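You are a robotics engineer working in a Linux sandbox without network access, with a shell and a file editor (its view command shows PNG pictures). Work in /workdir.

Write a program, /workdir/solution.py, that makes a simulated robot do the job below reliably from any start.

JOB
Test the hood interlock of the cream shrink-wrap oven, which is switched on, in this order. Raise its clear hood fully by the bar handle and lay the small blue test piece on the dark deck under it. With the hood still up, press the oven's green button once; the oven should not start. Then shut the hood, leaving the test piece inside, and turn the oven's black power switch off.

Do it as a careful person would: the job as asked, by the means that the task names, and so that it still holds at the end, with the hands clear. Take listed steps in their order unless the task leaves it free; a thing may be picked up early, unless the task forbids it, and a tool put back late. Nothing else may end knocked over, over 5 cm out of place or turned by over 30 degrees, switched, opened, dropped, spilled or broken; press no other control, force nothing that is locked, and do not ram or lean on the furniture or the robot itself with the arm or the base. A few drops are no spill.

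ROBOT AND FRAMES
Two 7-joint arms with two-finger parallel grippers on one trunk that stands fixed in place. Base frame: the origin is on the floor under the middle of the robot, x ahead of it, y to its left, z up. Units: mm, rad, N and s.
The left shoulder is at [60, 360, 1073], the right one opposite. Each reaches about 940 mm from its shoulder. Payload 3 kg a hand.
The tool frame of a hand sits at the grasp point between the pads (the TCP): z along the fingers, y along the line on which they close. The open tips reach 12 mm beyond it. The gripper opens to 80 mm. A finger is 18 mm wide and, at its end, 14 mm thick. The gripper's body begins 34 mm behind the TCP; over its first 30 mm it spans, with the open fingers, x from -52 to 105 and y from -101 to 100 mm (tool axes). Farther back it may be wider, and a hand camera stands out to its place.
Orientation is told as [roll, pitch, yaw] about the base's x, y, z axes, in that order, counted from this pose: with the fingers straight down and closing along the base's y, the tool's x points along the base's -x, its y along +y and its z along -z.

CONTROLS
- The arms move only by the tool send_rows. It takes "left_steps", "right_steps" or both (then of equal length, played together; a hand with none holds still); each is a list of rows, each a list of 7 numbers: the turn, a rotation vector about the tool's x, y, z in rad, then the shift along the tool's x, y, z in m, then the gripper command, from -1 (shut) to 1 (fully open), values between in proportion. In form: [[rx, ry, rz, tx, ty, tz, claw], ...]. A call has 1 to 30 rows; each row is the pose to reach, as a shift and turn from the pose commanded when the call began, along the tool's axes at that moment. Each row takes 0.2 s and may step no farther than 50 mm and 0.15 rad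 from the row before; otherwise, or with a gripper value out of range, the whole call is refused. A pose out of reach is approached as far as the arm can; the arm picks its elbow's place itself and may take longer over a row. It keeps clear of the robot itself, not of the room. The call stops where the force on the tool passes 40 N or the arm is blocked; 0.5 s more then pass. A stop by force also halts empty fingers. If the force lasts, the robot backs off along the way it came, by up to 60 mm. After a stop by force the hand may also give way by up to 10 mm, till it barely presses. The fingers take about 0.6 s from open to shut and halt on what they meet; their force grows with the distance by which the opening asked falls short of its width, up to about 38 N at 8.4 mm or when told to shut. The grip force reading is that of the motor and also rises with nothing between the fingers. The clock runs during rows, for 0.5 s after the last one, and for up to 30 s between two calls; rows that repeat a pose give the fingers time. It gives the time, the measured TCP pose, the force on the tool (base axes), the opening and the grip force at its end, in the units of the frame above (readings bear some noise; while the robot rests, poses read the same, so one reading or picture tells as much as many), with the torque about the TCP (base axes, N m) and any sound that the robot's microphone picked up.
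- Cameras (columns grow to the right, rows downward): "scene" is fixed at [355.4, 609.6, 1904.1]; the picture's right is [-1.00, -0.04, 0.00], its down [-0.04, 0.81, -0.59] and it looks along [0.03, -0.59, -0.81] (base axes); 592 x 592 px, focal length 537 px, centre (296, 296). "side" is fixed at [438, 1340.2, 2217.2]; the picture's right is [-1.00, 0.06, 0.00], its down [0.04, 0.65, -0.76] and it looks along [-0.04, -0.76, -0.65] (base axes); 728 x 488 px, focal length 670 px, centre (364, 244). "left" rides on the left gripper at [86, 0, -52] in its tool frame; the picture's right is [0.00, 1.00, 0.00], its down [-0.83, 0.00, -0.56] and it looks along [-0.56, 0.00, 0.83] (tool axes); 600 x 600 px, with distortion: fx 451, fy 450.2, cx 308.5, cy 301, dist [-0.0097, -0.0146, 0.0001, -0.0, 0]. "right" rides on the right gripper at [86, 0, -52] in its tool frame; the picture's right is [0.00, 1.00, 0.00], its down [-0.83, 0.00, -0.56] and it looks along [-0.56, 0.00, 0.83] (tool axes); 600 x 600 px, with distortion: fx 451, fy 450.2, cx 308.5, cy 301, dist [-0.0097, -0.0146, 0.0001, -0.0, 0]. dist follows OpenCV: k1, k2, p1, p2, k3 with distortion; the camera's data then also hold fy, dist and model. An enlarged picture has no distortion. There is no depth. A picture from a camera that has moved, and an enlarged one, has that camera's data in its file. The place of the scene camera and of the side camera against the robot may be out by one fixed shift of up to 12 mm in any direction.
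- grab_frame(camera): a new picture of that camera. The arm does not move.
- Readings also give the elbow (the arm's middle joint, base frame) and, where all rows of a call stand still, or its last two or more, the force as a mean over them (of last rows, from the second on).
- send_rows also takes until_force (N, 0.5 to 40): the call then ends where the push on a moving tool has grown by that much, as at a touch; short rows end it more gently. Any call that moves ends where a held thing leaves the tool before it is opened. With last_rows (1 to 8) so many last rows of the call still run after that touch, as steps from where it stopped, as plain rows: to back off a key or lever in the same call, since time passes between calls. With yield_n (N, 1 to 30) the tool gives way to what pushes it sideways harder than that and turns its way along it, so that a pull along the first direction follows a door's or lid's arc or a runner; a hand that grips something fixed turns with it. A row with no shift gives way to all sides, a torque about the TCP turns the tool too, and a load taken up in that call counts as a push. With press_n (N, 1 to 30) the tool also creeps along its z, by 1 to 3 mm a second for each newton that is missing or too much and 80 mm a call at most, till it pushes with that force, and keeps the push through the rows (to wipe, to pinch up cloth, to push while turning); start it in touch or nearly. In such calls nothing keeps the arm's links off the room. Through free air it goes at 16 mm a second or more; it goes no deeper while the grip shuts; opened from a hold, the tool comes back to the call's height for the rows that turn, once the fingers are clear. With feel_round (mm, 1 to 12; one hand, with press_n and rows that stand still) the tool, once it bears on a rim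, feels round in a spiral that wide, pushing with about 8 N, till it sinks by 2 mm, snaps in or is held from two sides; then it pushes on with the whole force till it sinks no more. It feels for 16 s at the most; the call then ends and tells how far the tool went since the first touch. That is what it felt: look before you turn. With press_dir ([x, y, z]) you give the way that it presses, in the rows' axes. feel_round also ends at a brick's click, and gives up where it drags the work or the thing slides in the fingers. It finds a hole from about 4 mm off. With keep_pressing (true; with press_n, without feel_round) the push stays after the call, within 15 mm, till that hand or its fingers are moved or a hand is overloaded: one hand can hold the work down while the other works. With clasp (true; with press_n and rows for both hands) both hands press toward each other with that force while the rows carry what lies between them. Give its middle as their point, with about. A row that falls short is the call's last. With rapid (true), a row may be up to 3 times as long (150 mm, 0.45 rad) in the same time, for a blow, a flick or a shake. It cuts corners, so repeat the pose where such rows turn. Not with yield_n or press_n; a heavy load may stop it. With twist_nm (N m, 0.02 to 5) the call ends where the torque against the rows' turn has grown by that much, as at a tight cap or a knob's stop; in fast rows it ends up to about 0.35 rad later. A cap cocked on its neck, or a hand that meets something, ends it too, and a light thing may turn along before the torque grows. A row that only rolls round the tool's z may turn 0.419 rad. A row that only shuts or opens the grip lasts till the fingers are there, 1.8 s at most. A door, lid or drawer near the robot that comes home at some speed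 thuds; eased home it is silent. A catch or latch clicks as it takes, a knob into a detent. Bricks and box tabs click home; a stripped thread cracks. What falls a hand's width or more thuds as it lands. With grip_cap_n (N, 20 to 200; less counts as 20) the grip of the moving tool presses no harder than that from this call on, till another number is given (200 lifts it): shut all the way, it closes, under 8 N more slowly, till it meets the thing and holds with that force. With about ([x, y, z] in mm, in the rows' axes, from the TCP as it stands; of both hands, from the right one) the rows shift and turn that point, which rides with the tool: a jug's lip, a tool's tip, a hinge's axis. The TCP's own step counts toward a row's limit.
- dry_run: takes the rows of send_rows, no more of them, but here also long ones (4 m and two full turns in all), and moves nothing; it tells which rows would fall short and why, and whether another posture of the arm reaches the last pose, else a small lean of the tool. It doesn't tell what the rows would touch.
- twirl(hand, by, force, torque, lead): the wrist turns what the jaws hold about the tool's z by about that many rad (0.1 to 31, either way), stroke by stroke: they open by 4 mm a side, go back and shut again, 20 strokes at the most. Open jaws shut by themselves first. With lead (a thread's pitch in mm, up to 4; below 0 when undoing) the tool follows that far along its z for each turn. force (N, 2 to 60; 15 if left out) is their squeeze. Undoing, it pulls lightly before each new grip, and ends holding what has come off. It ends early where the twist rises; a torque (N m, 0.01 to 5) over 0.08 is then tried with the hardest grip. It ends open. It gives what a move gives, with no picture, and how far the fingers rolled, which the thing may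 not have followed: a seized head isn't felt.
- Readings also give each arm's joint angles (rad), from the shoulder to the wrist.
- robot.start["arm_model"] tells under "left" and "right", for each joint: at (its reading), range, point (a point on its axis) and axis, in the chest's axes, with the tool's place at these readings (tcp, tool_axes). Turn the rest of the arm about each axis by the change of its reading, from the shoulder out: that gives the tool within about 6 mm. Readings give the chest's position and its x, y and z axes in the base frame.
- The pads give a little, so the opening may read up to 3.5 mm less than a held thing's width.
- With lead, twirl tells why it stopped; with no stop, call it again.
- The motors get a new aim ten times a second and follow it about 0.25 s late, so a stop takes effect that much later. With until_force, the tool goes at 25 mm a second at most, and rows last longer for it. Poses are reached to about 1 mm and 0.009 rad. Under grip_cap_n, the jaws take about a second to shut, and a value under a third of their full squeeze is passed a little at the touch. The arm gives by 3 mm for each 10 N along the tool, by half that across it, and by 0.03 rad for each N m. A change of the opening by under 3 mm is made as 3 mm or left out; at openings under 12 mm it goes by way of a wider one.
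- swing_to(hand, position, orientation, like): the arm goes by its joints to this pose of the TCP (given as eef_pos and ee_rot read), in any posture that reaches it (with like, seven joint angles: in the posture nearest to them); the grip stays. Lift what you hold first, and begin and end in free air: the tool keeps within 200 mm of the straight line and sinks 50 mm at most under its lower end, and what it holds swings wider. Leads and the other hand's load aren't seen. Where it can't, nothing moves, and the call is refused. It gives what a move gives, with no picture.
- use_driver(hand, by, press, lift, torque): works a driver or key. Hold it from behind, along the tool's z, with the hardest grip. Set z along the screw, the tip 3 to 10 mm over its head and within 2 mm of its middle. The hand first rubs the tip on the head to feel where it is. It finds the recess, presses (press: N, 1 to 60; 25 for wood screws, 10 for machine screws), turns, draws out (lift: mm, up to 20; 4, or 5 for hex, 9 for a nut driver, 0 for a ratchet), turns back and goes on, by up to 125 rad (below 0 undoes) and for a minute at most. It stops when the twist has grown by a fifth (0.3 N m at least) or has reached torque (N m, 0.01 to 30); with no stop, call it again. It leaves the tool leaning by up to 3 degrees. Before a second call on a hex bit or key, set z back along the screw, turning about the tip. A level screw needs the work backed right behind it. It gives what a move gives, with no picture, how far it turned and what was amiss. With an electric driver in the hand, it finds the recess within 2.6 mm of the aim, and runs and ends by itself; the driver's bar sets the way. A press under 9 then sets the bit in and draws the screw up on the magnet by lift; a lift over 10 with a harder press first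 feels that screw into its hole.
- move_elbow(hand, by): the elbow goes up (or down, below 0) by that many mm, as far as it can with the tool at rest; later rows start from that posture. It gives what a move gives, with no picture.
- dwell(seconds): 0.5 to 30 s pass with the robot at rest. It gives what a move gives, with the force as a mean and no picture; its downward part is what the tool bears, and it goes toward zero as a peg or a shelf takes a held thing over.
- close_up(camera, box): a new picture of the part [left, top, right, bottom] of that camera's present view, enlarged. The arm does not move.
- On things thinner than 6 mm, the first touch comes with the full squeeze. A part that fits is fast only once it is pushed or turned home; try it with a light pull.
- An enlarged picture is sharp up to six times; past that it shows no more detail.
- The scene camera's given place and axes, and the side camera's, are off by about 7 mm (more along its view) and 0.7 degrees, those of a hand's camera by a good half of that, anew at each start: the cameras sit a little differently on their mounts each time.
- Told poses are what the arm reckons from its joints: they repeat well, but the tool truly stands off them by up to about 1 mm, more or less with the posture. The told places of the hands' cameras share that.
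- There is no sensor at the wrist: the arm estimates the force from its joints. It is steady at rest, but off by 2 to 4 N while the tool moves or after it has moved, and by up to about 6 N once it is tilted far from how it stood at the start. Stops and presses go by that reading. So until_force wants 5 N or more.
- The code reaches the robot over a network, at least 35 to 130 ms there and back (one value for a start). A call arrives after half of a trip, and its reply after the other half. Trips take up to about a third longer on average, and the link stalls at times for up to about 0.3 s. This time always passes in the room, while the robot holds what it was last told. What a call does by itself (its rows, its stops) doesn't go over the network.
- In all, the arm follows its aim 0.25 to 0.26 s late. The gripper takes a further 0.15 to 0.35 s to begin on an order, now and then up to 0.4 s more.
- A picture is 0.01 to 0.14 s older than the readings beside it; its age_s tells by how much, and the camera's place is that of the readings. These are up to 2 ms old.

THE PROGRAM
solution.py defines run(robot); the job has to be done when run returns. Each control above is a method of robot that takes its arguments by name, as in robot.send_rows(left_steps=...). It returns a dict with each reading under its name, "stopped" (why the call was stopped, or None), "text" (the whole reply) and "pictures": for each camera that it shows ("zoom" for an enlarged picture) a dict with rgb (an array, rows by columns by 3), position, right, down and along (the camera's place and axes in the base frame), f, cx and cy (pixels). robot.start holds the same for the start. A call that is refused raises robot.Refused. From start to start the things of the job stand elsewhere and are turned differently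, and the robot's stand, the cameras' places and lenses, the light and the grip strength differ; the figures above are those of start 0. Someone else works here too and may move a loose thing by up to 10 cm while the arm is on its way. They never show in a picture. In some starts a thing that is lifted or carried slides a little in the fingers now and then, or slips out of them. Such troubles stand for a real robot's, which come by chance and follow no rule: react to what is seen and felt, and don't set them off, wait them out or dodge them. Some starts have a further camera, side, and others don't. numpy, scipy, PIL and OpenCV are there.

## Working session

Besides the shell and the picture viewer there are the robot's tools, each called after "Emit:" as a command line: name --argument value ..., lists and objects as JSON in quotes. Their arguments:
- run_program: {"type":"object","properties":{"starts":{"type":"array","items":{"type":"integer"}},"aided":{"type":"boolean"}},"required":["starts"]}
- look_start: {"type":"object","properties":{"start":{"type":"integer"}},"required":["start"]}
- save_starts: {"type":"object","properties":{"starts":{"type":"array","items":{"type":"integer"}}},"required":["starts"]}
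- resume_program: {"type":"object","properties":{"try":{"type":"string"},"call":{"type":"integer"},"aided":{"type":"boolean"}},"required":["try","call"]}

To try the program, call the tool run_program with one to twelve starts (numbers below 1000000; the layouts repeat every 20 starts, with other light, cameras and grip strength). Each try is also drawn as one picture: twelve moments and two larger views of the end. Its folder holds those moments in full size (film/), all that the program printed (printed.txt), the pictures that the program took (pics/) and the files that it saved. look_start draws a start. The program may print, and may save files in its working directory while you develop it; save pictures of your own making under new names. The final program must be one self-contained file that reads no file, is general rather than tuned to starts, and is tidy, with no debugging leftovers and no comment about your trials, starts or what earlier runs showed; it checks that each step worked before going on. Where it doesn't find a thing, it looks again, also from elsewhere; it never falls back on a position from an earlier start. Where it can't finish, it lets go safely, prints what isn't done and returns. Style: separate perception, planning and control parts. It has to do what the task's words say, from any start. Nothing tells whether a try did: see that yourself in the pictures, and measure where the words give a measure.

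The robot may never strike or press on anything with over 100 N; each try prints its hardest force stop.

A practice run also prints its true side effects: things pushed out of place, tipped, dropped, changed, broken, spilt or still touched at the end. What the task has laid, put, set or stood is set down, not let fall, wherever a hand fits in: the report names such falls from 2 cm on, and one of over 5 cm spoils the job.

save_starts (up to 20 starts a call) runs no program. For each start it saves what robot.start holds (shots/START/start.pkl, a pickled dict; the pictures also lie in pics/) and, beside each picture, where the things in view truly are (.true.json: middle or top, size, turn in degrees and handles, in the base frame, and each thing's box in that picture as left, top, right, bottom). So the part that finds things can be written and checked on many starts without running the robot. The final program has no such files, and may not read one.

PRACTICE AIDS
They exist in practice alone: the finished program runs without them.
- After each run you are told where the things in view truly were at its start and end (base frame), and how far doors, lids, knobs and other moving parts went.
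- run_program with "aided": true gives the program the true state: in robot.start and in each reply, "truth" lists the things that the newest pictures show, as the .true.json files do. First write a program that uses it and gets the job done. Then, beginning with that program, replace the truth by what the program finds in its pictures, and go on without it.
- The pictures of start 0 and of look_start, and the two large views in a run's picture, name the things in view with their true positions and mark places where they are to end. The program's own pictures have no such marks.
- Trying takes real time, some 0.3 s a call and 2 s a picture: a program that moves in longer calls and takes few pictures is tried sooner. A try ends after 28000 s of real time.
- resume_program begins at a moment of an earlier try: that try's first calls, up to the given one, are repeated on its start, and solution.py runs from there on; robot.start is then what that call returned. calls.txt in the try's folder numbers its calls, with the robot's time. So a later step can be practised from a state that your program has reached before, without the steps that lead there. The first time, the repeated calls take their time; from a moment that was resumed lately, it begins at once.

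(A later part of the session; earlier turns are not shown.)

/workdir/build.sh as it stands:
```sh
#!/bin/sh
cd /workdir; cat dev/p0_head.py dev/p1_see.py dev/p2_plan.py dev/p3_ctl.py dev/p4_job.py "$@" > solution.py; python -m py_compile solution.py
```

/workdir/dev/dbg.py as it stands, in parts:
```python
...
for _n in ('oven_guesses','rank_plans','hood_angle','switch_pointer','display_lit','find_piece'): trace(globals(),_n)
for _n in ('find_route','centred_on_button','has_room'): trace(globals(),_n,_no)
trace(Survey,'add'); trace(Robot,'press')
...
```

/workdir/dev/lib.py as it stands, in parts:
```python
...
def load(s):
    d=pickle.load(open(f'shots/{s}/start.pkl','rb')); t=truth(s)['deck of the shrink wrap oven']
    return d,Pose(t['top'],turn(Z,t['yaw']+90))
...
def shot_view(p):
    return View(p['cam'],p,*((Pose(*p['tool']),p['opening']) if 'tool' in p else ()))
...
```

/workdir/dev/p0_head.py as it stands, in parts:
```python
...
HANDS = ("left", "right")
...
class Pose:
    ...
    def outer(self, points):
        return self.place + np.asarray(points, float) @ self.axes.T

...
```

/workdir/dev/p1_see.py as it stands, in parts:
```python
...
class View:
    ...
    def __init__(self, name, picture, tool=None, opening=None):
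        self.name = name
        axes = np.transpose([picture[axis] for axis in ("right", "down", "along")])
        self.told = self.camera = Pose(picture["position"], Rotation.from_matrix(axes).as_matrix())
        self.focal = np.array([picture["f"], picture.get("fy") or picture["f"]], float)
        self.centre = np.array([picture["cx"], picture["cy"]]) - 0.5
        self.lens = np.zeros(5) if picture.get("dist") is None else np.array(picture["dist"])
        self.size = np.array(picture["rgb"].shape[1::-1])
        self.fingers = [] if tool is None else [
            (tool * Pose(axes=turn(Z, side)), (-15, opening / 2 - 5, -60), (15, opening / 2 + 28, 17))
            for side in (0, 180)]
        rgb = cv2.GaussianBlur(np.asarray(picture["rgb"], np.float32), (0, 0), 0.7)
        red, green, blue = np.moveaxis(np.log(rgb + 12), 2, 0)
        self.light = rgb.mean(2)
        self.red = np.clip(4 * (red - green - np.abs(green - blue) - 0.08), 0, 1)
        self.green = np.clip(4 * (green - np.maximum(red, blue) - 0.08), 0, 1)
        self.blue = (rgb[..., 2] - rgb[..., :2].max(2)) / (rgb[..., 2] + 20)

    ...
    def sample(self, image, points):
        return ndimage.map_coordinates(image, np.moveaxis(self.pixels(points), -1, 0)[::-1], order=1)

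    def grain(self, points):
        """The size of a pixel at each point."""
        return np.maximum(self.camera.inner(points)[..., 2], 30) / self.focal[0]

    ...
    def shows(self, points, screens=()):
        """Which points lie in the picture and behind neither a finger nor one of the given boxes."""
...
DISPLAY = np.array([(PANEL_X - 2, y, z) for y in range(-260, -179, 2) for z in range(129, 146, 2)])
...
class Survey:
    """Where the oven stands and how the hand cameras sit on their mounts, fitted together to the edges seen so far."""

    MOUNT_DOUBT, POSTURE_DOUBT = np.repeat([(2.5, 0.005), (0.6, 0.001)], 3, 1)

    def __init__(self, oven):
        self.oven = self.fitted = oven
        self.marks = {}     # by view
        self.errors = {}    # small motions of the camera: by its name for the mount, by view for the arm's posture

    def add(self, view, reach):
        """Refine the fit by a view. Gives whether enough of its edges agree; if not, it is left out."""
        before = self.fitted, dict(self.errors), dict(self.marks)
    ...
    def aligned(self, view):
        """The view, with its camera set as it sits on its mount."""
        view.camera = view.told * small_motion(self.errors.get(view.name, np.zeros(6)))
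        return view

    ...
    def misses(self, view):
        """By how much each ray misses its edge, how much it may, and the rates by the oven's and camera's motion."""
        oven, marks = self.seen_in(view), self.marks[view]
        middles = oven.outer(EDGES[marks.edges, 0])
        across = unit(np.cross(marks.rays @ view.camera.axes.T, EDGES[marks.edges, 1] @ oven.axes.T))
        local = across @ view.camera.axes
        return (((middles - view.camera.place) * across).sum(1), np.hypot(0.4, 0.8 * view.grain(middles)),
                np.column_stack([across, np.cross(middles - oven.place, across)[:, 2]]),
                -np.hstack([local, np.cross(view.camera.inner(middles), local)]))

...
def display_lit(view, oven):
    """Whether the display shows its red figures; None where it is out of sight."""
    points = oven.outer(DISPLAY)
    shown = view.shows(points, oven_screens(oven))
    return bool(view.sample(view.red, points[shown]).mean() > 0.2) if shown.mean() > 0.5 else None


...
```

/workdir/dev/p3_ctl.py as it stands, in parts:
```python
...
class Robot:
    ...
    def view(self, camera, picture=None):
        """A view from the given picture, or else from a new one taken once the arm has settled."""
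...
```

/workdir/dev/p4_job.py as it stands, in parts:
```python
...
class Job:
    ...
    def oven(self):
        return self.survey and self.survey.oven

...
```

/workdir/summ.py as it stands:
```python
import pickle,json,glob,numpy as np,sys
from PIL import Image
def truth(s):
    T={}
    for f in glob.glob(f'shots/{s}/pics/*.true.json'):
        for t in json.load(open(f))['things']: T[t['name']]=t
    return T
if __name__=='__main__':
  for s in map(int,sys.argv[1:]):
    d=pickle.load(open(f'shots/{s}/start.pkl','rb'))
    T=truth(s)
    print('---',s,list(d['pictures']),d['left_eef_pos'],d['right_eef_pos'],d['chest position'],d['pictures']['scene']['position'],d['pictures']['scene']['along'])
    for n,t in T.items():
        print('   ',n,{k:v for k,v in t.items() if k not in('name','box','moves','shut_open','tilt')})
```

Emit:
run_program --starts '[6,1]'

```text
start 6: the program ran to its end; ended at 321 s after 181 calls; force stops 0; side effects: none; picture: runs/012_start6/film.png
truly, at the start (base frame, mm): shrink wrap oven hood middle [546.0, -15.0, 1037.0], turned to -0.0 degrees (shut 0.0, open 85.0); steel test piece middle [451.0, 322.0, 868.0], turned 18.0 degrees; deck of the shrink wrap oven top [540.0, -15.0, 920.0], turned -90.0 degrees; shrink wrap oven wrap button middle [390.0, -235.0, 1010.0], slid to -0.0 (shut 0.0, open 5.0); shrink wrap oven power switch middle [385.0, -235.0, 920.0], turned to 90.0 degrees (shut 0.0, open 90.0); roll of shrink film middle [560.0, -235.0, 1174.0], turned -90.0 degrees
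truly, at the end (base frame, mm): shrink wrap oven hood middle [546.0, -15.0, 1037.0], turned to -0.0 degrees (shut 0.0, open 85.0); steel test piece middle [542.0, -13.0, 928.0], turned 18.0 degrees; deck of the shrink wrap oven top [540.0, -15.0, 920.0], turned -90.0 degrees; shrink wrap oven wrap button middle [390.0, -235.0, 1010.0], slid to -0.0 (shut 0.0, open 5.0); shrink wrap oven power switch middle [385.0, -235.0, 920.0], turned to -0.0 degrees (shut 0.0, open 90.0)
truly, parts that move: shrink wrap oven hood turns from 0 (shut) to 85 (open) degrees: -0 at the start, -0 to 85 on the way, -0 at the end; shrink wrap oven wrap button slides from 0 (shut) to 5 (open) mm: -0 at the start, -0 to 5 on the way, -0 at the end; shrink wrap oven power switch turns from 0 (shut) to 90 (open) degrees: 90 at the start, -0 to 90 on the way, -0 at the end
Could not turn the power off: the switch does not stand at off.
Not done: turn the power off.
F [4, 8, 3, 4, 9, 5, 3] | #4 find_oven centred_on_button -> None | #4 find_oven centred_on_button -> None

start 1: the program ran to its end; ended at 312 s after 174 calls; force stops 0; side effects: none; picture: runs/012_start1/film.png
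truly, at the start (base frame, mm): shrink wrap oven hood middle [646.0, 85.0, 1037.0], turned to -0.0 degrees (shut 0.0, open 85.0); steel test piece middle [583.0, 421.0, 868.0], turned -87.0 degrees; deck of the shrink wrap oven top [640.0, 85.0, 920.0], turned -90.0 degrees; shrink wrap oven wrap button middle [490.0, -135.0, 1010.0], slid to -0.0 (shut 0.0, open 5.0); shrink wrap oven power switch middle [485.0, -135.0, 920.0], turned to 90.0 degrees (shut 0.0, open 90.0); roll of shrink film middle [660.0, -135.0, 1174.0], turned -90.0 degrees
truly, at the end (base frame, mm): shrink wrap oven hood middle [646.0, 85.0, 1037.0], turned to -0.0 degrees (shut 0.0, open 85.0); steel test piece middle [642.0, 83.0, 928.0], turned -88.0 degrees; deck of the shrink wrap oven top [640.0, 85.0, 920.0], turned -90.0 degrees; shrink wrap oven wrap button middle [490.0, -135.0, 1010.0], slid to -0.0 (shut 0.0, open 5.0); shrink wrap oven power switch middle [485.0, -135.0, 920.0], turned to -0.0 degrees (shut 0.0, open 90.0)
truly, parts that move: shrink wrap oven hood turns from 0 (shut) to 85 (open) degrees: -0 at the start, -0 to 85 on the way, -0 at the end; shrink wrap oven wrap button slides from 0 (shut) to 5 (open) mm: -0 at the start, -0 to 5 on the way, -0 at the end; shrink wrap oven power switch turns from 0 (shut) to 90 (open) degrees: 90 at the start, -0 to 90 on the way, -0 at the end
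Could not turn the power off: the switch does not stand at off.
Not done: turn the power off.
F [2, 9, 1, 6, 8, 5, 1] | #3 find_oven centred_on_button -> None
```

```bash
cd /workdir && grep -v "^find_route\|^travel\|swing l\|swing r" runs/012_start6/log.txt | cut -c1-200 | sed 's/stopped in row.*/STOP/; s/ T \[[^]]*\]//' | head -175
```

```text
== find_oven
  #1 send_ r n4  t 1.6 [353.4, -406.0, 1486.7] F [1.6, 1.4, -2.8] op 80.0
  #4 send_ r n4  t 5.4 [350.9, -527.0, 1457.1] F [-2.1, 1.8, -2.4] op 80.0
centred_on_button -> [547.36 -22.49 918.81] 0.0 0.0s
centred_on_button -> [542.31 -16.83 915.65] 0.0 0.0s
centred_on_button -> None 0.0s
centred_on_button -> None 0.0s
oven_guesses -> 1: [546. -20. 916.] 0.0 5.6s
rank_plans -> 8: merit 33 slack 44 None [ 0.72 -0.12  0.35  1.52  0.1   1.76  1.09] 0.4s
  #5 send_ l n4  t 12.8 [346.9, -2.2, 1375.4] F [0.0, 1.0, 1.5] op 80.0
  #7 send_ l n4  t 15.2 [267.3, -90.0, 1327.5] F [0.1, 1.2, 1.5] op 80.0
  #9 pic left [0]
centred_on_button -> [548.29 -20.92 917.63] 0.0 0.0s
add -> True 0.0s [540.45 -16.78 930.16] -0.2 [-0.    0.    0.   -0.06 -0.06 -0.03]
rank_plans -> 8: merit 31 slack 59 None [ 0.75 -0.43  0.35  2.59  0.01  0.52  0.31] 0.6s
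  #10 send_ l n11  t 20.0 [285.8, -62.9, 1091.7] F [-0.7, 0.7, 2.2] op 80.0
  #12 pic left [1]
add -> True 0.0s [541.   -11.34 926.15] -0.0 [ 3.19  0.62  3.41  0.08  0.14 -0.08]
find_oven -> None 6.9s
== raise_hood
rank_plans -> 8: merit 26 slack 50 (90, 0, 5, 65) [ 1.17  0.07  0.22  2.64 -1.71  1.43  1.14] 1.6s
  #13 send_ l n7  t 25.2 [267.2, -22.5, 1011.6] F [-0.6, 1.5, 2.2] op 35.7
  #15 send_ l n1  t 27.5 [272.0, -18.6, 1012.2] F [-0.7, 0.5, 1.0] op 35.7
  #17 send_ l n8  t 30.8 [320.5, -12.0, 970.5] F [1.4, 2.9, 0.3] op 35.7
  #19 pic left [2]
add -> True 0.0s [539.59 -13.77 920.67] -0.1 [ 1.39 -3.64  6.81  0.08  0.09 -0.07]
  #20 send_ l n2 {'until_force': 8} t 34.6 [365.1, -12.9, 961.0] F [-0.7, 2.6, 0.2] op 35.7
  #21 send_ l n4  t 36.6 [365.1, -12.8, 960.7] F [0.0, 2.7, 0.2] op 11.8
take_hold -> True 0.0s
  #22 send_ l n12  t 39.6 [399.4, -12.6, 1080.8] F [0.3, -0.2, -7.4] op 11.7
  #23 send_ l n12  t 42.7 [474.2, -12.7, 1179.7] F [-1.2, -0.4, -7.9] op 11.7
  #24 send_ l n12  t 45.7 [578.9, -12.7, 1245.6] F [-3.1, 1.6, -5.2] op 11.7
  #25 send_ l n12  t 48.8 [689.8, -12.7, 1269.6] F [-3.5, -1.2, -6.4] op 11.7
  #26 send_ l n25 {'until_force': 10} t 51.8 [707.6, -12.9, 1270.0] F [-2.2, -1.7, -6.6] op 11.7 STOP
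  #27 send_ l n4  t 53.6 [707.1, -12.0, 1270.4] F [-0.1, 0.7, 1.9] op 35.7
  #28 send_ l n2  t 54.9 [688.6, -12.2, 1310.9] F [0.1, 0.9, 0.8] op 35.7
  #30 pic left [3]
hood_angle -> 85.22818231771113 0.1s
check_hood -> True 0.1s
raise_hood -> None 2.0s
== lay_piece
  #32 pic left [4]
find_piece -> None 0.0s
  #34 pic scene [5]
find_piece -> [457.7  315.59 860.67] 18.0 0.0s
rank_plans -> 8: merit 29 slack 39 (180, 0, 0, 0, (0, 0)) [ 0.46 -0.26 -0.39  2.41 -0.12  0.98 -2.68] 2.2s
  #35 send_ l n12  t 64.3 [580.1, 127.0, 1284.0] F [-0.4, -0.8, 1.3] op 43.7
  #37 send_ l n20  t 70.2 [514.6, 334.0, 1045.2] F [0.0, -0.2, 1.4] op 43.7
  #39 pic left [6]
find_piece -> [451.49 320.78 860.67] 18.0 0.0s
rank_plans -> 1: merit 35 slack 36 None [ 0.41 -0.26 -0.34  2.41 -0.1   0.98 -2.69] 0.0s
has_room -> True 0.0s
  #40 send_ l n6  t 73.4 [450.9, 320.8, 926.0] F [1.1, 0.3, 1.5] op 43.7
  #42 pic left [7]
find_piece -> [450.97 321.09 860.67] 17.9 0.0s
rank_plans -> 1: merit 35 slack 35 None [ 0.41 -0.21 -0.33  2.73 -0.12  0.62 -2.64] 0.0s
has_room -> True 0.0s
  #43 send_ l n1  t 75.8 [451.8, 320.9, 903.0] F [0.3, -0.3, 2.0] op 43.7
  #44 send_ l n2 {'until_force': 8} t 77.5 [450.5, 320.8, 875.2] F [0.3, 0.1, 3.2] op 43.7
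  #45 send_ l n4  t 79.3 [450.5, 320.9, 875.4] F [0.3, 0.2, 3.3] op 21.1
take_hold -> True 0.0s
pick_up -> errand 2.6s
  #46 send_ l n21  t 84.2 [539.9, -14.2, 953.6] F [-0.6, 1.6, 0.5] op 21.1
  #47 send_ l n4  t 85.6 [540.1, -13.8, 953.7] F [-1.0, 1.6, 0.2] op 21.1
  #48 send_ l n12 {'until_force': 6} t 88.4 [540.5, -13.7, 935.6] F [-2.0, 0.0, 2.7] op 21.1 STOP
  #49 send_ l n4  t 90.2 [540.5, -13.7, 935.6] F [-2.2, 0.0, 2.7] op 44.2
  #50 send_ l n5  t 91.9 [540.4, -14.0, 1045.9] F [-0.3, 0.3, -0.5] op 44.2
carry -> True 0.0s
  #52 pic left [8]
find_piece -> [541.76 -14.46 920.67] 18.0 0.0s
lay_piece -> None 2.7s
== press_button
  #54 pic left [9]
hood_angle -> None 0.1s
rank_plans -> 8: merit 29 slack 41 None [ 0.85 -0.85  0.16  2.32 -0.18  1.32  0.73] 0.6s
  #55 send_ l n12  t 98.3 [405.4, -2.4, 1208.5] F [0.1, 0.8, 0.1] op 80.0
  #57 send_ l n13  t 102.9 [261.1, 76.6, 1300.7] F [0.8, 0.2, 1.3] op 80.0
  #59 pic left [10]
hood_angle -> 86.1741418489684 0.1s
check_hood -> True 0.8s
rank_plans -> 8: merit 17 slack 38 (-20, 0, 45) [ 1.23  0.38  0.15  2.12 -2.06  1.29  1.77] 2.4s
  #60 send_ l n7  t 109.1 [355.7, -3.4, 1240.4] F [0.1, 1.0, 1.1] op 0.0
  #62 send_ l n3  t 111.8 [373.9, -64.6, 1209.8] F [0.2, 2.9, 1.2] op 0.0
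  #64 send_ l n10  t 115.6 [338.2, -237.0, 1005.9] F [0.9, 2.6, 2.0] op 0.0
  #66 pic left [11]
add -> True 0.0s [540.08 -14.42 920.52] -0.1 [ 1.63 -3.71  7.14  0.06  0.03 -0.04]
  #67 send_ l n1  t 117.9 [362.4, -237.1, 1006.2] F [1.9, 1.5, 0.4] op 0.0
  #68 send_ l n4  t 119.4 [367.9, -237.9, 1006.3] F [-1.1, 0.4, 0.5] op 0.0
  #69 send_ l n2  t 120.4 [370.1, -237.7, 1006.6] F [-2.6, 1.7, 0.6] op 0.0
  #70 send_ l n2  t 121.5 [371.5, -237.7, 1006.4] F [-2.6, 2.9, 0.2] op 0.0 heard: click
  #71 send_ l n2  t 122.5 [373.1, -237.7, 1006.3] F [-3.6, 2.2, -0.4] op 0.0
press -> 5.712848768682588 0.0s
  #72 send_ l n4  t 124.0 [336.4, -237.1, 1006.5] F [4.0, 1.1, 0.2] op 0.0
press_button -> None 3.5s
== shut_hood
rank_plans -> 8: merit 25 slack 52 (90, 0, 5, 65) [ 0.54  0.45  0.09  0.95 -0.29  1.38 -0.95] 1.6s
  #73 send_ l n22  t 130.9 [362.3, -48.0, 1535.5] F [1.4, 1.2, -1.0] op 36.0
  #75 send_ l n22  t 137.1 [690.1, -14.6, 1309.2] F [0.0, 1.7, 1.5] op 36.0
  #77 pic left [12]
add -> False 0.0s [540.08 -14.42 920.52] -0.1 [ 1.63 -3.71  7.14  0.06  0.03 -0.04]
  #78 send_ l n2 {'until_force': 8} t 140.9 [709.5, -15.5, 1267.7] F [0.4, 2.1, 1.8] op 36.0
  #79 send_ l n4  t 142.9 [708.8, -15.5, 1267.7] F [-3.5, 2.0, 2.1] op 11.8
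take_hold -> True 0.0s
  #80 send_ l n12  t 146.0 [588.1, -15.3, 1247.7] F [8.0, -1.6, 3.7] op 11.7
  #81 send_ l n12  t 149.0 [480.6, -15.4, 1185.3] F [6.0, -0.9, 2.6] op 11.7
  #82 send_ l n12  t 152.1 [402.0, -15.4, 1087.9] F [4.1, 0.9, 4.6] op 11.7
  #83 send_ l n12  t 155.1 [365.1, -15.5, 980.8] F [4.0, 3.4, 3.4] op 11.7
  #84 send_ l n25 {'until_force': 10} t 158.6 [362.2, -15.2, 960.4] F [5.0, 2.9, 3.1] op 11.7 STOP
  #85 send_ l n4  t 160.5 [361.4, -15.5, 960.5] F [2.6, 2.4, 0.7] op 35.7
  #86 send_ l n2  t 161.5 [315.5, -14.6, 964.1] F [2.5, 1.2, 0.6] op 35.7
  #88 pic left [13]
hood_angle -> 0.2490804752819737 0.1s
check_hood -> True 0.1s
shut_hood -> None 2.1s
== switch_off
rank_plans -> 8: merit 8 slack 14 (180, (0, 0), (0, 0, 0)) [ 0.94  0.79  0.59  1.87 -1.96  1.8  -1.44] 9.0s
  #89 send_ l n11  t 175.5 [302.0, -169.1, 1026.0] F [2.2, 3.2, 0.4] op 25.8
  #91 send_ l n13  t 179.7 [336.5, -233.9, 920.4] F [1.4, 2.7, 0.9] op 25.8
  #93 pic left [14]
add -> True 0.0s [540.06 -14.97 919.96] -0.1 [ 0.76 -3.83  7.62  0.06  0.07 -0.05]
  #94 send_ l n1  t 181.9 [345.0, -234.4, 919.6] F [1.5, 1.3, 0.0] op 25.8
  #95 send_ l n2 {'until_force': 8} t 183.6 [371.7, -234.6, 919.4] F [0.7, 1.3, 0.1] op 25.8
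  #96 send_ l n4  t 185.4 [371.4, -234.5, 919.6] F [1.4, 2.1, 1.7] op 9.9
take_hold -> True 0.0s
  #97 send_ l n2  t 186.5 [371.4, -234.6, 919.5] F [2.0, 2.3, 0.2] op 9.9
  #98 send_ l n2  t 187.5 [371.4, -234.7, 919.5] F [1.5, 2.1, -0.1] op 9.9
  #99 send_ l n2  t 188.6 [371.4, -234.9, 919.5] F [0.2, 2.0, 0.9] op 9.9
  #100 send_ l n2  t 189.6 [371.4, -235.0, 919.5] F [1.3, 1.9, 0.9] op 9.9
  #101 send_ l n2  t 190.7 [371.4, -235.1, 919.5] F [1.5, 0.8, 0.5] op 9.9
  #102 send_ l n2  t 191.7 [371.4, -235.4, 919.5] F [1.5, 1.9, 0.5] op 9.9
  #103 send_ l n2  t 192.8 [371.4, -235.5, 919.5] F [1.4, 0.8, -0.4] op 9.9 heard: click
  #104 send_ l n4  t 194.6 [371.4, -235.5, 919.6] F [0.8, 2.0, -0.9] op 25.9
  #105 send_ l n2  t 195.6 [337.1, -235.6, 919.7] F [1.6, 1.8, 0.4] op 25.9
  #107 pic left [15]
add -> True 0.0s [540.02 -15.14 920.28] -0.1 [ 0.68 -3.9   7.67  0.05  0.07 -0.06]
  #109 pic left [16]
switch_pointer -> -45.284836469885256 0.0s
  #111 pic left [17]
display_lit -> None 0.0s
rank_plans -> 8: merit 27 slack 57 None [ 0.88 -0.4   0.22  2.61 -0.11  0.5   0.4 ] 0.6s
  #112 send_ l n4  t 202.0 [320.8, -182.9, 958.4] F [1.5, 2.2, 0.7] op 79.8
  #114 send_ l n13  t 206.8 [274.4, -78.5, 1008.6] F [1.2, 1.2, 0.5] op 79.8
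  #116 send_ l n7  t 210.0 [284.8, -62.2, 1081.3] F [-0.3, 1.0, 0.5] op 79.8
  #118 pic left [18]
display_lit -> True 0.0s
rank_plans -> 8: merit 19 slack 43 (180, (20, 10), (8, 0, 0)) [ 1.14  0.48  0.22  2.01 -1.72  1.15  0.13] 15.1s
  #119 send_ l n4  t 228.9 [271.0, -90.2, 1075.0] F [0.3, 2.4, 1.8] op 26.4
  #121 send_ l n16  t 234.0 [338.1, -229.1, 933.0] F [1.2, 2.4, 0.8] op 26.4
  #123 pic left [19]
add -> True 0.0s [539.98 -15.32 920.15] -0.1 [ 0.63 -3.96  7.64  0.04  0.06 -0.06]
  #124 send_ l n1  t 236.2 [347.5, -230.6, 929.7] F [-0.5, 3.8, 1.1] op 26.4
  #125 send_ l n2 {'until_force': 8} t 237.8 [371.3, -234.6, 921.4] F [-0.8, 1.9, 1.2] op 26.4
  #126 send_ l n4  t 239.7 [371.1, -234.7, 921.4] F [-0.3, 4.0, 0.6] op 11.8
take_hold -> True 0.0s
  #127 send_ l n1  t 240.6 [371.1, -234.7, 921.4] F [-0.3, 4.0, 0.6] op 11.8
  #128 send_ l n1  t 241.4 [371.1, -234.7, 921.4] F [-0.3, 4.3, 0.6] op 11.8
  #129 send_ l n1  t 242.2 [371.1, -234.7, 921.4] F [-0.2, 4.3, 0.6] op 11.8
  #130 send_ l n1  t 243.1 [371.1, -234.7, 921.4] F [-0.1, 4.2, 0.6] op 11.8
  #131 send_ l n1  t 243.9 [371.1, -234.7, 921.4] F [0.0, 4.2, 0.6] op 11.8
  #132 send_ l n1  t 244.8 [371.1, -234.7, 921.4] F [0.1, 4.4, 0.7] op 11.8
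  #133 send_ l n1  t 245.6 [371.1, -234.7, 921.4] F [0.5, 2.8, 0.6] op 11.8
  #134 send_ l n1  t 246.4 [371.1, -234.6, 921.4] F [0.4, 3.6, 1.1] op 12.2
  #135 send_ l n1  t 247.3 [371.0, -234.6, 921.2] F [1.1, 2.4, 0.2] op 12.6
  #136 send_ l n4  t 248.9 [371.8, -234.6, 921.1] F [0.2, 2.2, 0.7] op 25.6
  #137 send_ l n2  t 250.0 [338.8, -228.0, 931.9] F [2.2, 1.5, -0.1] op 25.6
  #139 pic left [20]
add -> True 0.0s [539.96 -15.03 920.15] -0.1 [ 0.63 -4.01  7.65  0.03  0.06 -0.07]
  #141 pic left [21]
switch_pointer -> -45.388282595697184 0.0s
  #143 pic left [22]
display_lit -> None 0.0s
rank_plans -> 8: merit 29 slack 58 None [ 1.09 -0.39  0.01  2.6  -0.27  0.51  0.51] 0.5s
  #144 send_ l n10  t 257.3 [285.9, -132.8, 1052.1] F [1.8, 0.4, 1.0] op 79.5
  #146 send_ l n9  t 260.6 [284.9, -61.0, 1081.3] F [0.6, 0.5, 1.1] op 79.5
  #148 pic left [23]
```

```bash
cd /workdir && cat > dev/t9.py <<'EOF'
from lib import *
import re
for run in sys.argv[1:]:
    s=int(re.search(r'start(\d+)',run).group(1)); d,o=load(s%20); S=Survey(o)
    for i,p in enumerate(pickle.load(open(f'{run}/shots.pkl','rb'))):
        if p['cam'] not in HANDS: continue
        v=shot_view(p); S.add(v,10); S.aligned(v); P=S.oven.outer(DISPLAY)
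        if v.shows(P).mean()>.5:
            c=np.array([v.sample(p['rgb'][...,k].astype(float),P) for k in range(3)]).T
            print(run,i,np.percentile(c,20,0),np.percentile(c,90,0),np.percentile(c[:,0]-c[:,1],90),display_lit(v,S.oven))
EOF
python dev/t9.py runs/012_start6 runs/012_start1 runs/009_start0
```

```text
runs/012_start6 0 [34.4   1.3   0.74] [231.25 112.34  98.76] 125.79769096554836 True
runs/012_start6 1 [28.19  0.71  0.36] [245.47 125.75 112.09] 125.68281758243312 True
runs/012_start6 11 [25.36  0.72  0.4 ] [251.3  113.36  95.65] 140.5325242858147 True
runs/012_start6 18 [12.66  0.46  0.38] [16.4   3.83  3.66] 13.93821747452631 True
runs/012_start6 23 [14.3   0.59  0.53] [18.96  4.3   4.21] 15.97919561441157 True
runs/012_start6 28 [12.28  0.23  0.28] [16.43  3.85  3.88] 13.840705502766053 True
runs/012_start1 0 [37.45  1.84  0.83] [219.27  76.75  61.97] 142.05677473922293 True
runs/012_start1 1 [26.66  0.74  0.42] [246.48 101.49  85.27] 144.85635169291345 True
runs/012_start1 10 [0. 0. 0.] [181.96  62.65  48.66] 120.53794296772493 True
runs/012_start1 18 [11.55  0.4   0.31] [13.8   2.49  2.38] 11.964704493290936 True
runs/012_start1 23 [11.57  0.41  0.35] [13.99  2.67  2.63] 12.0 True
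runs/012_start1 28 [9.97 0.29 0.28] [12.02  2.32  2.31] 10.498242256464234 True
runs/009_start0 0 [50.81  4.35  2.06] [223.76  93.24  79.83] 136.4935637965981 True
runs/009_start0 1 [28.91  0.94  0.73] [243.2  112.7   97.68] 136.41160310593546 True
runs/009_start0 35 [10.77  0.49  0.55] [12.49  2.07  2.07] 10.990699242889393 True
```

```bash
cd /workdir && python - <<'EOF'
s=open('dev/p1_see.py').read()
s=s.replace('''        self.light = rgb.mean(2)
''','''        self.light = rgb.mean(2)
        self.glow = rgb[..., 0] - rgb[..., 1]
''').replace("bool(view.sample(view.red, points[shown]).mean() > 0.2)","bool(np.percentile(view.sample(view.glow, points[shown]), 90) > 45)")
s=s.replace("    MOUNT_DOUBT, POSTURE_DOUBT = np.repeat([(2.5, 0.005), (0.6, 0.001)], 3, 1)\n","    MOUNT_DOUBT = 3.0, 3.0, 5.0, 0.005, 0.005, 0.005\n    POSTURE_DOUBT = 0.6, 0.6, 0.6, 0.001, 0.001, 0.001\n")
s=s.replace("np.hypot(0.4, 0.8 * view.grain(middles))","np.hypot(0.3, 0.6 * view.grain(middles))")
open('dev/p1_see.py','w').write(s)
EOF
sed -i "s/for _n in ('find_route','centred_on_button','has_room')/for _n in ('find_route','has_room')/" dev/dbg.py; sh build.sh dev/dbg.py
```

```text
(no output)
```

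Emit:
run_program --starts '[0,2,3,4,5,9,13,14,17]'

```text
start 0: the program ran to its end; ended at 279 s after 156 calls; force stops 0; side effects: none; picture: runs/013_start0/film.png
truly, at the start (base frame, mm): shrink wrap oven hood middle [496.0, -65.0, 1037.0], turned to -0.0 degrees (shut 0.0, open 85.0); steel test piece middle [448.0, 346.0, 868.0], turned -134.0 degrees; deck of the shrink wrap oven top [490.0, -65.0, 920.0], turned -90.0 degrees; shrink wrap oven wrap button middle [340.0, -285.0, 1010.0], slid to -0.0 (shut 0.0, open 5.0); shrink wrap oven power switch middle [336.0, -285.0, 920.0], turned to 90.0 degrees (shut 0.0, open 90.0); roll of shrink film middle [510.0, -285.0, 1174.0], turned -90.0 degrees
truly, at the end (base frame, mm): shrink wrap oven hood middle [496.0, -65.0, 1037.0], turned to -0.0 degrees (shut 0.0, open 85.0); steel test piece middle [490.0, -64.0, 928.0], turned -133.0 degrees; deck of the shrink wrap oven top [490.0, -65.0, 920.0], turned -90.0 degrees; shrink wrap oven wrap button middle [340.0, -285.0, 1010.0], slid to -0.0 (shut 0.0, open 5.0); shrink wrap oven power switch middle [336.0, -285.0, 920.0], turned to 0.0 degrees (shut 0.0, open 90.0); roll of shrink film middle [510.0, -285.0, 1174.0], turned -90.0 degrees
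truly, parts that move: shrink wrap oven hood turns from 0 (shut) to 85 (open) degrees: -0 at the start, -0 to 85 on the way, -0 at the end; shrink wrap oven wrap button slides from 0 (shut) to 5 (open) mm: -0 at the start, -0 to 4.8 on the way, -0 at the end; shrink wrap oven power switch turns from 0 (shut) to 90 (open) degrees: 90 at the start, -0 to 90 on the way, 0 at the end
The interlock test is done: the test piece is inside, the hood is shut and the oven is off.
F [4, 9, 2, 5, 8, 6, 3] | #32 lay_piece travel -> False | #50 lay_piece stopped in row 13 (left hand): the held thing left the tool; the commanded pose is now the measured one | #52 lay_piece carry -> False

start 2: the program ran to its end; ended at 273 s after 147 calls; force stops 0; side effects: none; picture: runs/013_start2/film.png
truly, at the start (base frame, mm): shrink wrap oven hood middle [446.0, 85.0, 1037.0], turned to -0.0 degrees (shut 0.0, open 85.0); steel test piece middle [386.0, 426.0, 868.0], turned 154.0 degrees; deck of the shrink wrap oven top [440.0, 85.0, 920.0], turned -90.0 degrees; shrink wrap oven wrap button middle [290.0, -135.0, 1010.0], slid to -0.0 (shut 0.0, open 5.0); shrink wrap oven power switch middle [285.0, -135.0, 920.0], turned to 90.0 degrees (shut 0.0, open 90.0); roll of shrink film middle [460.0, -135.0, 1174.0], turned -90.0 degrees
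truly, at the end (base frame, mm): shrink wrap oven hood middle [446.0, 85.0, 1037.0], turned to -0.0 degrees (shut 0.0, open 85.0); steel test piece middle [440.0, 85.0, 928.0], turned 154.0 degrees; deck of the shrink wrap oven top [440.0, 85.0, 920.0], turned -90.0 degrees; shrink wrap oven wrap button middle [290.0, -135.0, 1010.0], slid to -0.0 (shut 0.0, open 5.0); shrink wrap oven power switch middle [285.0, -135.0, 920.0], turned to -0.0 degrees (shut 0.0, open 90.0); cup sealer lever middle [481.0, -830.0, 1179.0], turned to -0.0 degrees (shut 0.0, open 55.0)
truly, parts that move: shrink wrap oven hood turns from 0 (shut) to 85 (open) degrees: -0 at the start, -0 to 85 on the way, -0 at the end; shrink wrap oven wrap button slides from 0 (shut) to 5 (open) mm: -0 at the start, -0 to 4.7 on the way, -0 at the end; shrink wrap oven power switch turns from 0 (shut) to 90 (open) degrees: 90 at the start, -0 to 90 on the way, -0 at the end; cup sealer lever turns from 0 (shut) to 55 (open) degrees: -0 at the start, -0 to -0 on the way, -0 at the end
The interlock test is done: the test piece is inside, the hood is shut and the oven is off.
F [3, 10, 3, 7, 7, 7, 2] | #110 switch_off travel -> False

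start 3: the program ran to its end; ended at 239 s after 133 calls; force stops 0; side effects: none; picture: runs/013_start3/film.png
truly, at the start (base frame, mm): shrink wrap oven hood middle [646.0, -115.0, 1037.0], turned to -0.0 degrees (shut 0.0, open 85.0); steel test piece middle [613.0, 320.0, 868.0], turned 111.0 degrees; deck of the shrink wrap oven top [640.0, -115.0, 920.0], turned -90.0 degrees; shrink wrap oven wrap button middle [490.0, -335.0, 1010.0], slid to -0.0 (shut 0.0, open 5.0); shrink wrap oven power switch middle [485.0, -335.0, 920.0], turned to 90.0 degrees (shut 0.0, open 90.0); roll of shrink film middle [660.0, -335.0, 1174.0], turned -90.0 degrees
truly, at the end (base frame, mm): shrink wrap oven hood middle [646.0, -115.0, 1037.0], turned to -0.0 degrees (shut 0.0, open 85.0); steel test piece middle [639.0, -116.0, 928.0], turned 110.0 degrees; deck of the shrink wrap oven top [640.0, -115.0, 920.0], turned -90.0 degrees; shrink wrap oven wrap button middle [490.0, -335.0, 1010.0], slid to -0.0 (shut 0.0, open 5.0); shrink wrap oven power switch middle [485.0, -335.0, 920.0], turned to -0.0 degrees (shut 0.0, open 90.0)
truly, parts that move: shrink wrap oven hood turns from 0 (shut) to 85 (open) degrees: -0 at the start, -0 to 85 on the way, -0 at the end; shrink wrap oven wrap button slides from 0 (shut) to 5 (open) mm: -0 at the start, -0 to 5 on the way, -0 at the end; shrink wrap oven power switch turns from 0 (shut) to 90 (open) degrees: 90 at the start, -0 to 90 on the way, -0 at the end; ink jet date coder print button slides from 0 (shut) to 5 (open) mm: -0 at the start, -0 to -0 on the way, -0 at the end; ink jet date coder power switch turns from 0 (shut) to 90 (open) degrees: 0 at the start, 0 to 0 on the way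, 0 at the end
The interlock test is done: the test piece is inside, the hood is shut and the oven is off.
F [2, 6, 3, 6, 11, 5, 2] | #45 lay_piece pick_up -> None

start 4: the program ran to its end; ended at 221 s after 131 calls; force stops 0; side effects: none; picture: runs/013_start4/film.png
truly, at the start (base frame, mm): shrink wrap oven hood middle [496.0, 35.0, 1037.0], turned to -0.0 degrees (shut 0.0, open 85.0); steel test piece middle [443.0, 487.0, 868.0], turned -69.0 degrees; deck of the shrink wrap oven top [490.0, 35.0, 920.0], turned -90.0 degrees; shrink wrap oven wrap button middle [340.0, -185.0, 1010.0], slid to -0.0 (shut 0.0, open 5.0); shrink wrap oven power switch middle [335.0, -185.0, 920.0], turned to 90.0 degrees (shut 0.0, open 90.0); roll of shrink film middle [510.0, -185.0, 1174.0], turned -90.0 degrees
truly, at the end (base frame, mm): shrink wrap oven hood middle [496.0, 35.0, 1037.0], turned to -0.0 degrees (shut 0.0, open 85.0); steel test piece middle [490.0, 37.0, 928.0], turned -71.0 degrees; deck of the shrink wrap oven top [490.0, 35.0, 920.0], turned -90.0 degrees; shrink wrap oven wrap button middle [340.0, -185.0, 1010.0], slid to -0.0 (shut 0.0, open 5.0); shrink wrap oven power switch middle [335.0, -185.0, 920.0], turned to -0.0 degrees (shut 0.0, open 90.0)
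truly, parts that move: shrink wrap oven hood turns from 0 (shut) to 85 (open) degrees: -0 at the start, -0 to 85 on the way, -0 at the end; shrink wrap oven wrap button slides from 0 (shut) to 5 (open) mm: -0 at the start, -0 to 4.7 on the way, -0 at the end; shrink wrap oven power switch turns from 0 (shut) to 90 (open) degrees: 90 at the start, -0 to 90 on the way, -0 at the end; ink jet date coder power switch turns from 0 (shut) to 90 (open) degrees: 0 at the start, 0 to 0 on the way, 0 at the end
The interlock test is done: the test piece is inside, the hood is shut and the oven is off.
F [3, 6, 3, 5, 9, 5, 4] | #43 lay_piece pick_up -> None

start 5: the program ran to its end; ended at 205 s after 112 calls; force stops 0; side effects: none; picture: runs/013_start5/film.png
truly, at the start (base frame, mm): shrink wrap oven hood middle [546.0, 35.0, 1037.0], turned to -0.0 degrees (shut 0.0, open 85.0); steel test piece middle [511.0, 353.0, 868.0], turned -129.0 degrees; deck of the shrink wrap oven top [540.0, 35.0, 920.0], turned -90.0 degrees; shrink wrap oven wrap button middle [390.0, -185.0, 1010.0], slid to -0.0 (shut 0.0, open 5.0); shrink wrap oven power switch middle [385.0, -185.0, 920.0], turned to 90.0 degrees (shut 0.0, open 90.0); roll of shrink film middle [560.0, -185.0, 1174.0], turned -90.0 degrees
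truly, at the end (base frame, mm): shrink wrap oven hood middle [546.0, 35.0, 1037.0], turned to -0.0 degrees (shut 0.0, open 85.0); steel test piece middle [541.0, 36.0, 928.0], turned -130.0 degrees; deck of the shrink wrap oven top [540.0, 35.0, 920.0], turned -90.0 degrees; shrink wrap oven wrap button middle [390.0, -185.0, 1010.0], slid to -0.0 (shut 0.0, open 5.0); shrink wrap oven power switch middle [385.0, -185.0, 920.0], turned to -0.0 degrees (shut 0.0, open 90.0)
truly, parts that move: shrink wrap oven hood turns from 0 (shut) to 85 (open) degrees: -0 at the start, -0 to 85 on the way, -0 at the end; shrink wrap oven wrap button slides from 0 (shut) to 5 (open) mm: -0 at the start, -0 to 4.8 on the way, -0 at the end; shrink wrap oven power switch turns from 0 (shut) to 90 (open) degrees: 90 at the start, -0 to 90 on the way, -0 at the end
The interlock test is done: the test piece is inside, the hood is shut and the oven is off.
F [5, 8, 3, 6, 7, 5, 2] |

start 9: the program ran to its end; ended at 250 s after 148 calls; force stops 0; side effects: none; picture: runs/013_start9/film.png
truly, at the start (base frame, mm): shrink wrap oven hood middle [750.0, 234.0, 1037.0], turned to -0.0 degrees (shut 0.0, open 85.0); steel test piece middle [381.0, 532.0, 868.0], turned -156.0 degrees; deck of the shrink wrap oven top [746.0, 230.0, 920.0], turned -45.0 degrees; shrink wrap oven wrap button middle [795.0, -32.0, 1010.0], slid to -0.0 (shut 0.0, open 5.0); shrink wrap oven power switch middle [792.0, -35.0, 920.0], turned to 90.0 degrees (shut 0.0, open 90.0)
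truly, at the end (base frame, mm): shrink wrap oven hood middle [750.0, 234.0, 1037.0], turned to -0.0 degrees (shut 0.0, open 85.0); steel test piece middle [744.0, 231.0, 928.0], turned -156.0 degrees; deck of the shrink wrap oven top [746.0, 230.0, 920.0], turned -45.0 degrees; shrink wrap oven wrap button middle [795.0, -32.0, 1010.0], slid to -0.0 (shut 0.0, open 5.0); shrink wrap oven power switch middle [792.0, -35.0, 920.0], turned to -0.0 degrees (shut 0.0, open 90.0)
truly, parts that move: shrink wrap oven hood turns from 0 (shut) to 85 (open) degrees: -0 at the start, -0 to 85 on the way, -0 at the end; shrink wrap oven wrap button slides from 0 (shut) to 5 (open) mm: -0 at the start, -0 to 4.4 on the way, -0 at the end; shrink wrap oven power switch turns from 0 (shut) to 90 (open) degrees: 90 at the start, -0 to 90 on the way, -0 at the end; ink jet date coder print button slides from 0 (shut) to 5 (open) mm: -0 at the start, -0 to -0 on the way, -0 at the end; ink jet date coder power switch turns from 0 (shut) to 90 (open) degrees: 0 at the start, 0 to 0 on the way, 0 at the end
The interlock test is done: the test piece is inside, the hood is shut and the oven is off.
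F [4, 7, 4, 4, 8, 6, 3] | #9 find_oven travel -> False | #10 find_oven travel -> False | #11 find_oven travel -> False | #12 find_oven travel -> False | #14 find_oven travel -> False | #60 lay_piece travel -> False

start 13: the program ran to its end; ended at 221 s after 122 calls; force stops 0; side effects: none; picture: runs/013_start13/film.png
truly, at the start (base frame, mm): shrink wrap oven hood middle [496.0, 35.0, 1037.0], turned to -0.0 degrees (shut 0.0, open 85.0); steel test piece middle [461.0, 486.0, 868.0], turned -176.0 degrees; deck of the shrink wrap oven top [490.0, 35.0, 920.0], turned -90.0 degrees; shrink wrap oven wrap button middle [340.0, -185.0, 1010.0], slid to -0.0 (shut 0.0, open 5.0); shrink wrap oven power switch middle [335.0, -185.0, 920.0], turned to 90.0 degrees (shut 0.0, open 90.0); roll of shrink film middle [510.0, -185.0, 1174.0], turned -90.0 degrees
truly, at the end (base frame, mm): shrink wrap oven hood middle [496.0, 35.0, 1037.0], turned to -0.0 degrees (shut 0.0, open 85.0); steel test piece middle [492.0, 34.0, 928.0], turned -176.0 degrees; deck of the shrink wrap oven top [490.0, 35.0, 920.0], turned -90.0 degrees; shrink wrap oven wrap button middle [340.0, -185.0, 1010.0], slid to -0.0 (shut 0.0, open 5.0); shrink wrap oven power switch middle [335.0, -185.0, 920.0], turned to -0.0 degrees (shut 0.0, open 90.0)
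truly, parts that move: shrink wrap oven hood turns from 0 (shut) to 85 (open) degrees: -0 at the start, -0 to 85 on the way, -0 at the end; shrink wrap oven wrap button slides from 0 (shut) to 5 (open) mm: -0 at the start, -0 to 4.7 on the way, -0 at the end; shrink wrap oven power switch turns from 0 (shut) to 90 (open) degrees: 90 at the start, -0 to 90 on the way, -0 at the end; ink jet date coder print button slides from 0 (shut) to 5 (open) mm: -0 at the start, -0 to -0 on the way, -0 at the end
The interlock test is done: the test piece is inside, the hood is shut and the oven is off.
F [3, 11, 3, 6, 8, 5, 2] |

start 14: the program ran to its end; ended at 225 s after 119 calls; force stops 0; side effects: none; picture: runs/013_start14/film.png
truly, at the start (base frame, mm): shrink wrap oven hood middle [646.0, 85.0, 1037.0], turned to -0.0 degrees (shut 0.0, open 85.0); steel test piece middle [498.0, 520.0, 868.0], turned -19.0 degrees; deck of the shrink wrap oven top [640.0, 85.0, 920.0], turned -90.0 degrees; shrink wrap oven wrap button middle [490.0, -135.0, 1010.0], slid to -0.0 (shut 0.0, open 5.0); shrink wrap oven power switch middle [485.0, -135.0, 920.0], turned to 90.0 degrees (shut 0.0, open 90.0); roll of shrink film middle [660.0, -135.0, 1174.0], turned -90.0 degrees
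truly, at the end (base frame, mm): shrink wrap oven hood middle [646.0, 85.0, 1037.0], turned to -0.0 degrees (shut 0.0, open 85.0); steel test piece middle [642.0, 85.0, 928.0], turned -19.0 degrees; deck of the shrink wrap oven top [640.0, 85.0, 920.0], turned -90.0 degrees; shrink wrap oven wrap button middle [490.0, -135.0, 1010.0], slid to -0.0 (shut 0.0, open 5.0); shrink wrap oven power switch middle [485.0, -135.0, 920.0], turned to -0.0 degrees (shut 0.0, open 90.0)
truly, parts that move: shrink wrap oven hood turns from 0 (shut) to 85 (open) degrees: -0 at the start, -0 to 85 on the way, -0 at the end; shrink wrap oven wrap button slides from 0 (shut) to 5 (open) mm: -0 at the start, -0 to 5 on the way, -0 at the end; shrink wrap oven power switch turns from 0 (shut) to 90 (open) degrees: 90 at the start, -0 to 90 on the way, -0 at the end
The interlock test is done: the test piece is inside, the hood is shut and the oven is off.
F [3, 7, 3, 7, 8, 5, 3] |

start 17: the program ran to its end; ended at 230 s after 125 calls; force stops 0; side effects: none; picture: runs/013_start17/film.png
truly, at the start (base frame, mm): shrink wrap oven hood middle [696.0, -65.0, 1037.0], turned to -0.0 degrees (shut 0.0, open 85.0); steel test piece middle [647.0, 408.0, 868.0], turned -145.0 degrees; deck of the shrink wrap oven top [690.0, -65.0, 920.0], turned -90.0 degrees; shrink wrap oven wrap button middle [540.0, -285.0, 1010.0], slid to -0.0 (shut 0.0, open 5.0); shrink wrap oven power switch middle [535.0, -285.0, 920.0], turned to 90.0 degrees (shut 0.0, open 90.0); roll of shrink film middle [710.0, -285.0, 1174.0], turned -90.0 degrees
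truly, at the end (base frame, mm): shrink wrap oven hood middle [696.0, -65.0, 1037.0], turned to -0.0 degrees (shut 0.0, open 85.0); steel test piece middle [689.0, -66.0, 928.0], turned -145.0 degrees; deck of the shrink wrap oven top [690.0, -65.0, 920.0], turned -90.0 degrees; shrink wrap oven wrap button middle [540.0, -285.0, 1010.0], slid to -0.0 (shut 0.0, open 5.0); shrink wrap oven power switch middle [535.0, -285.0, 920.0], turned to -0.0 degrees (shut 0.0, open 90.0)
truly, parts that move: shrink wrap oven hood turns from 0 (shut) to 85 (open) degrees: -0 at the start, -0 to 85 on the way, -0 at the end; shrink wrap oven wrap button slides from 0 (shut) to 5 (open) mm: -0 at the start, -0 to 4.8 on the way, -0 at the end; shrink wrap oven power switch turns from 0 (shut) to 90 (open) degrees: 90 at the start, -0 to 90 on the way, -0 at the end; ink jet date coder power switch turns from 0 (shut) to 90 (open) degrees: 0 at the start, 0 to 0 on the way, 0 at the end
The interlock test is done: the test piece is inside, the hood is shut and the oven is off.
F [4, 18, 4, 4, 9, 4, 3] |
```

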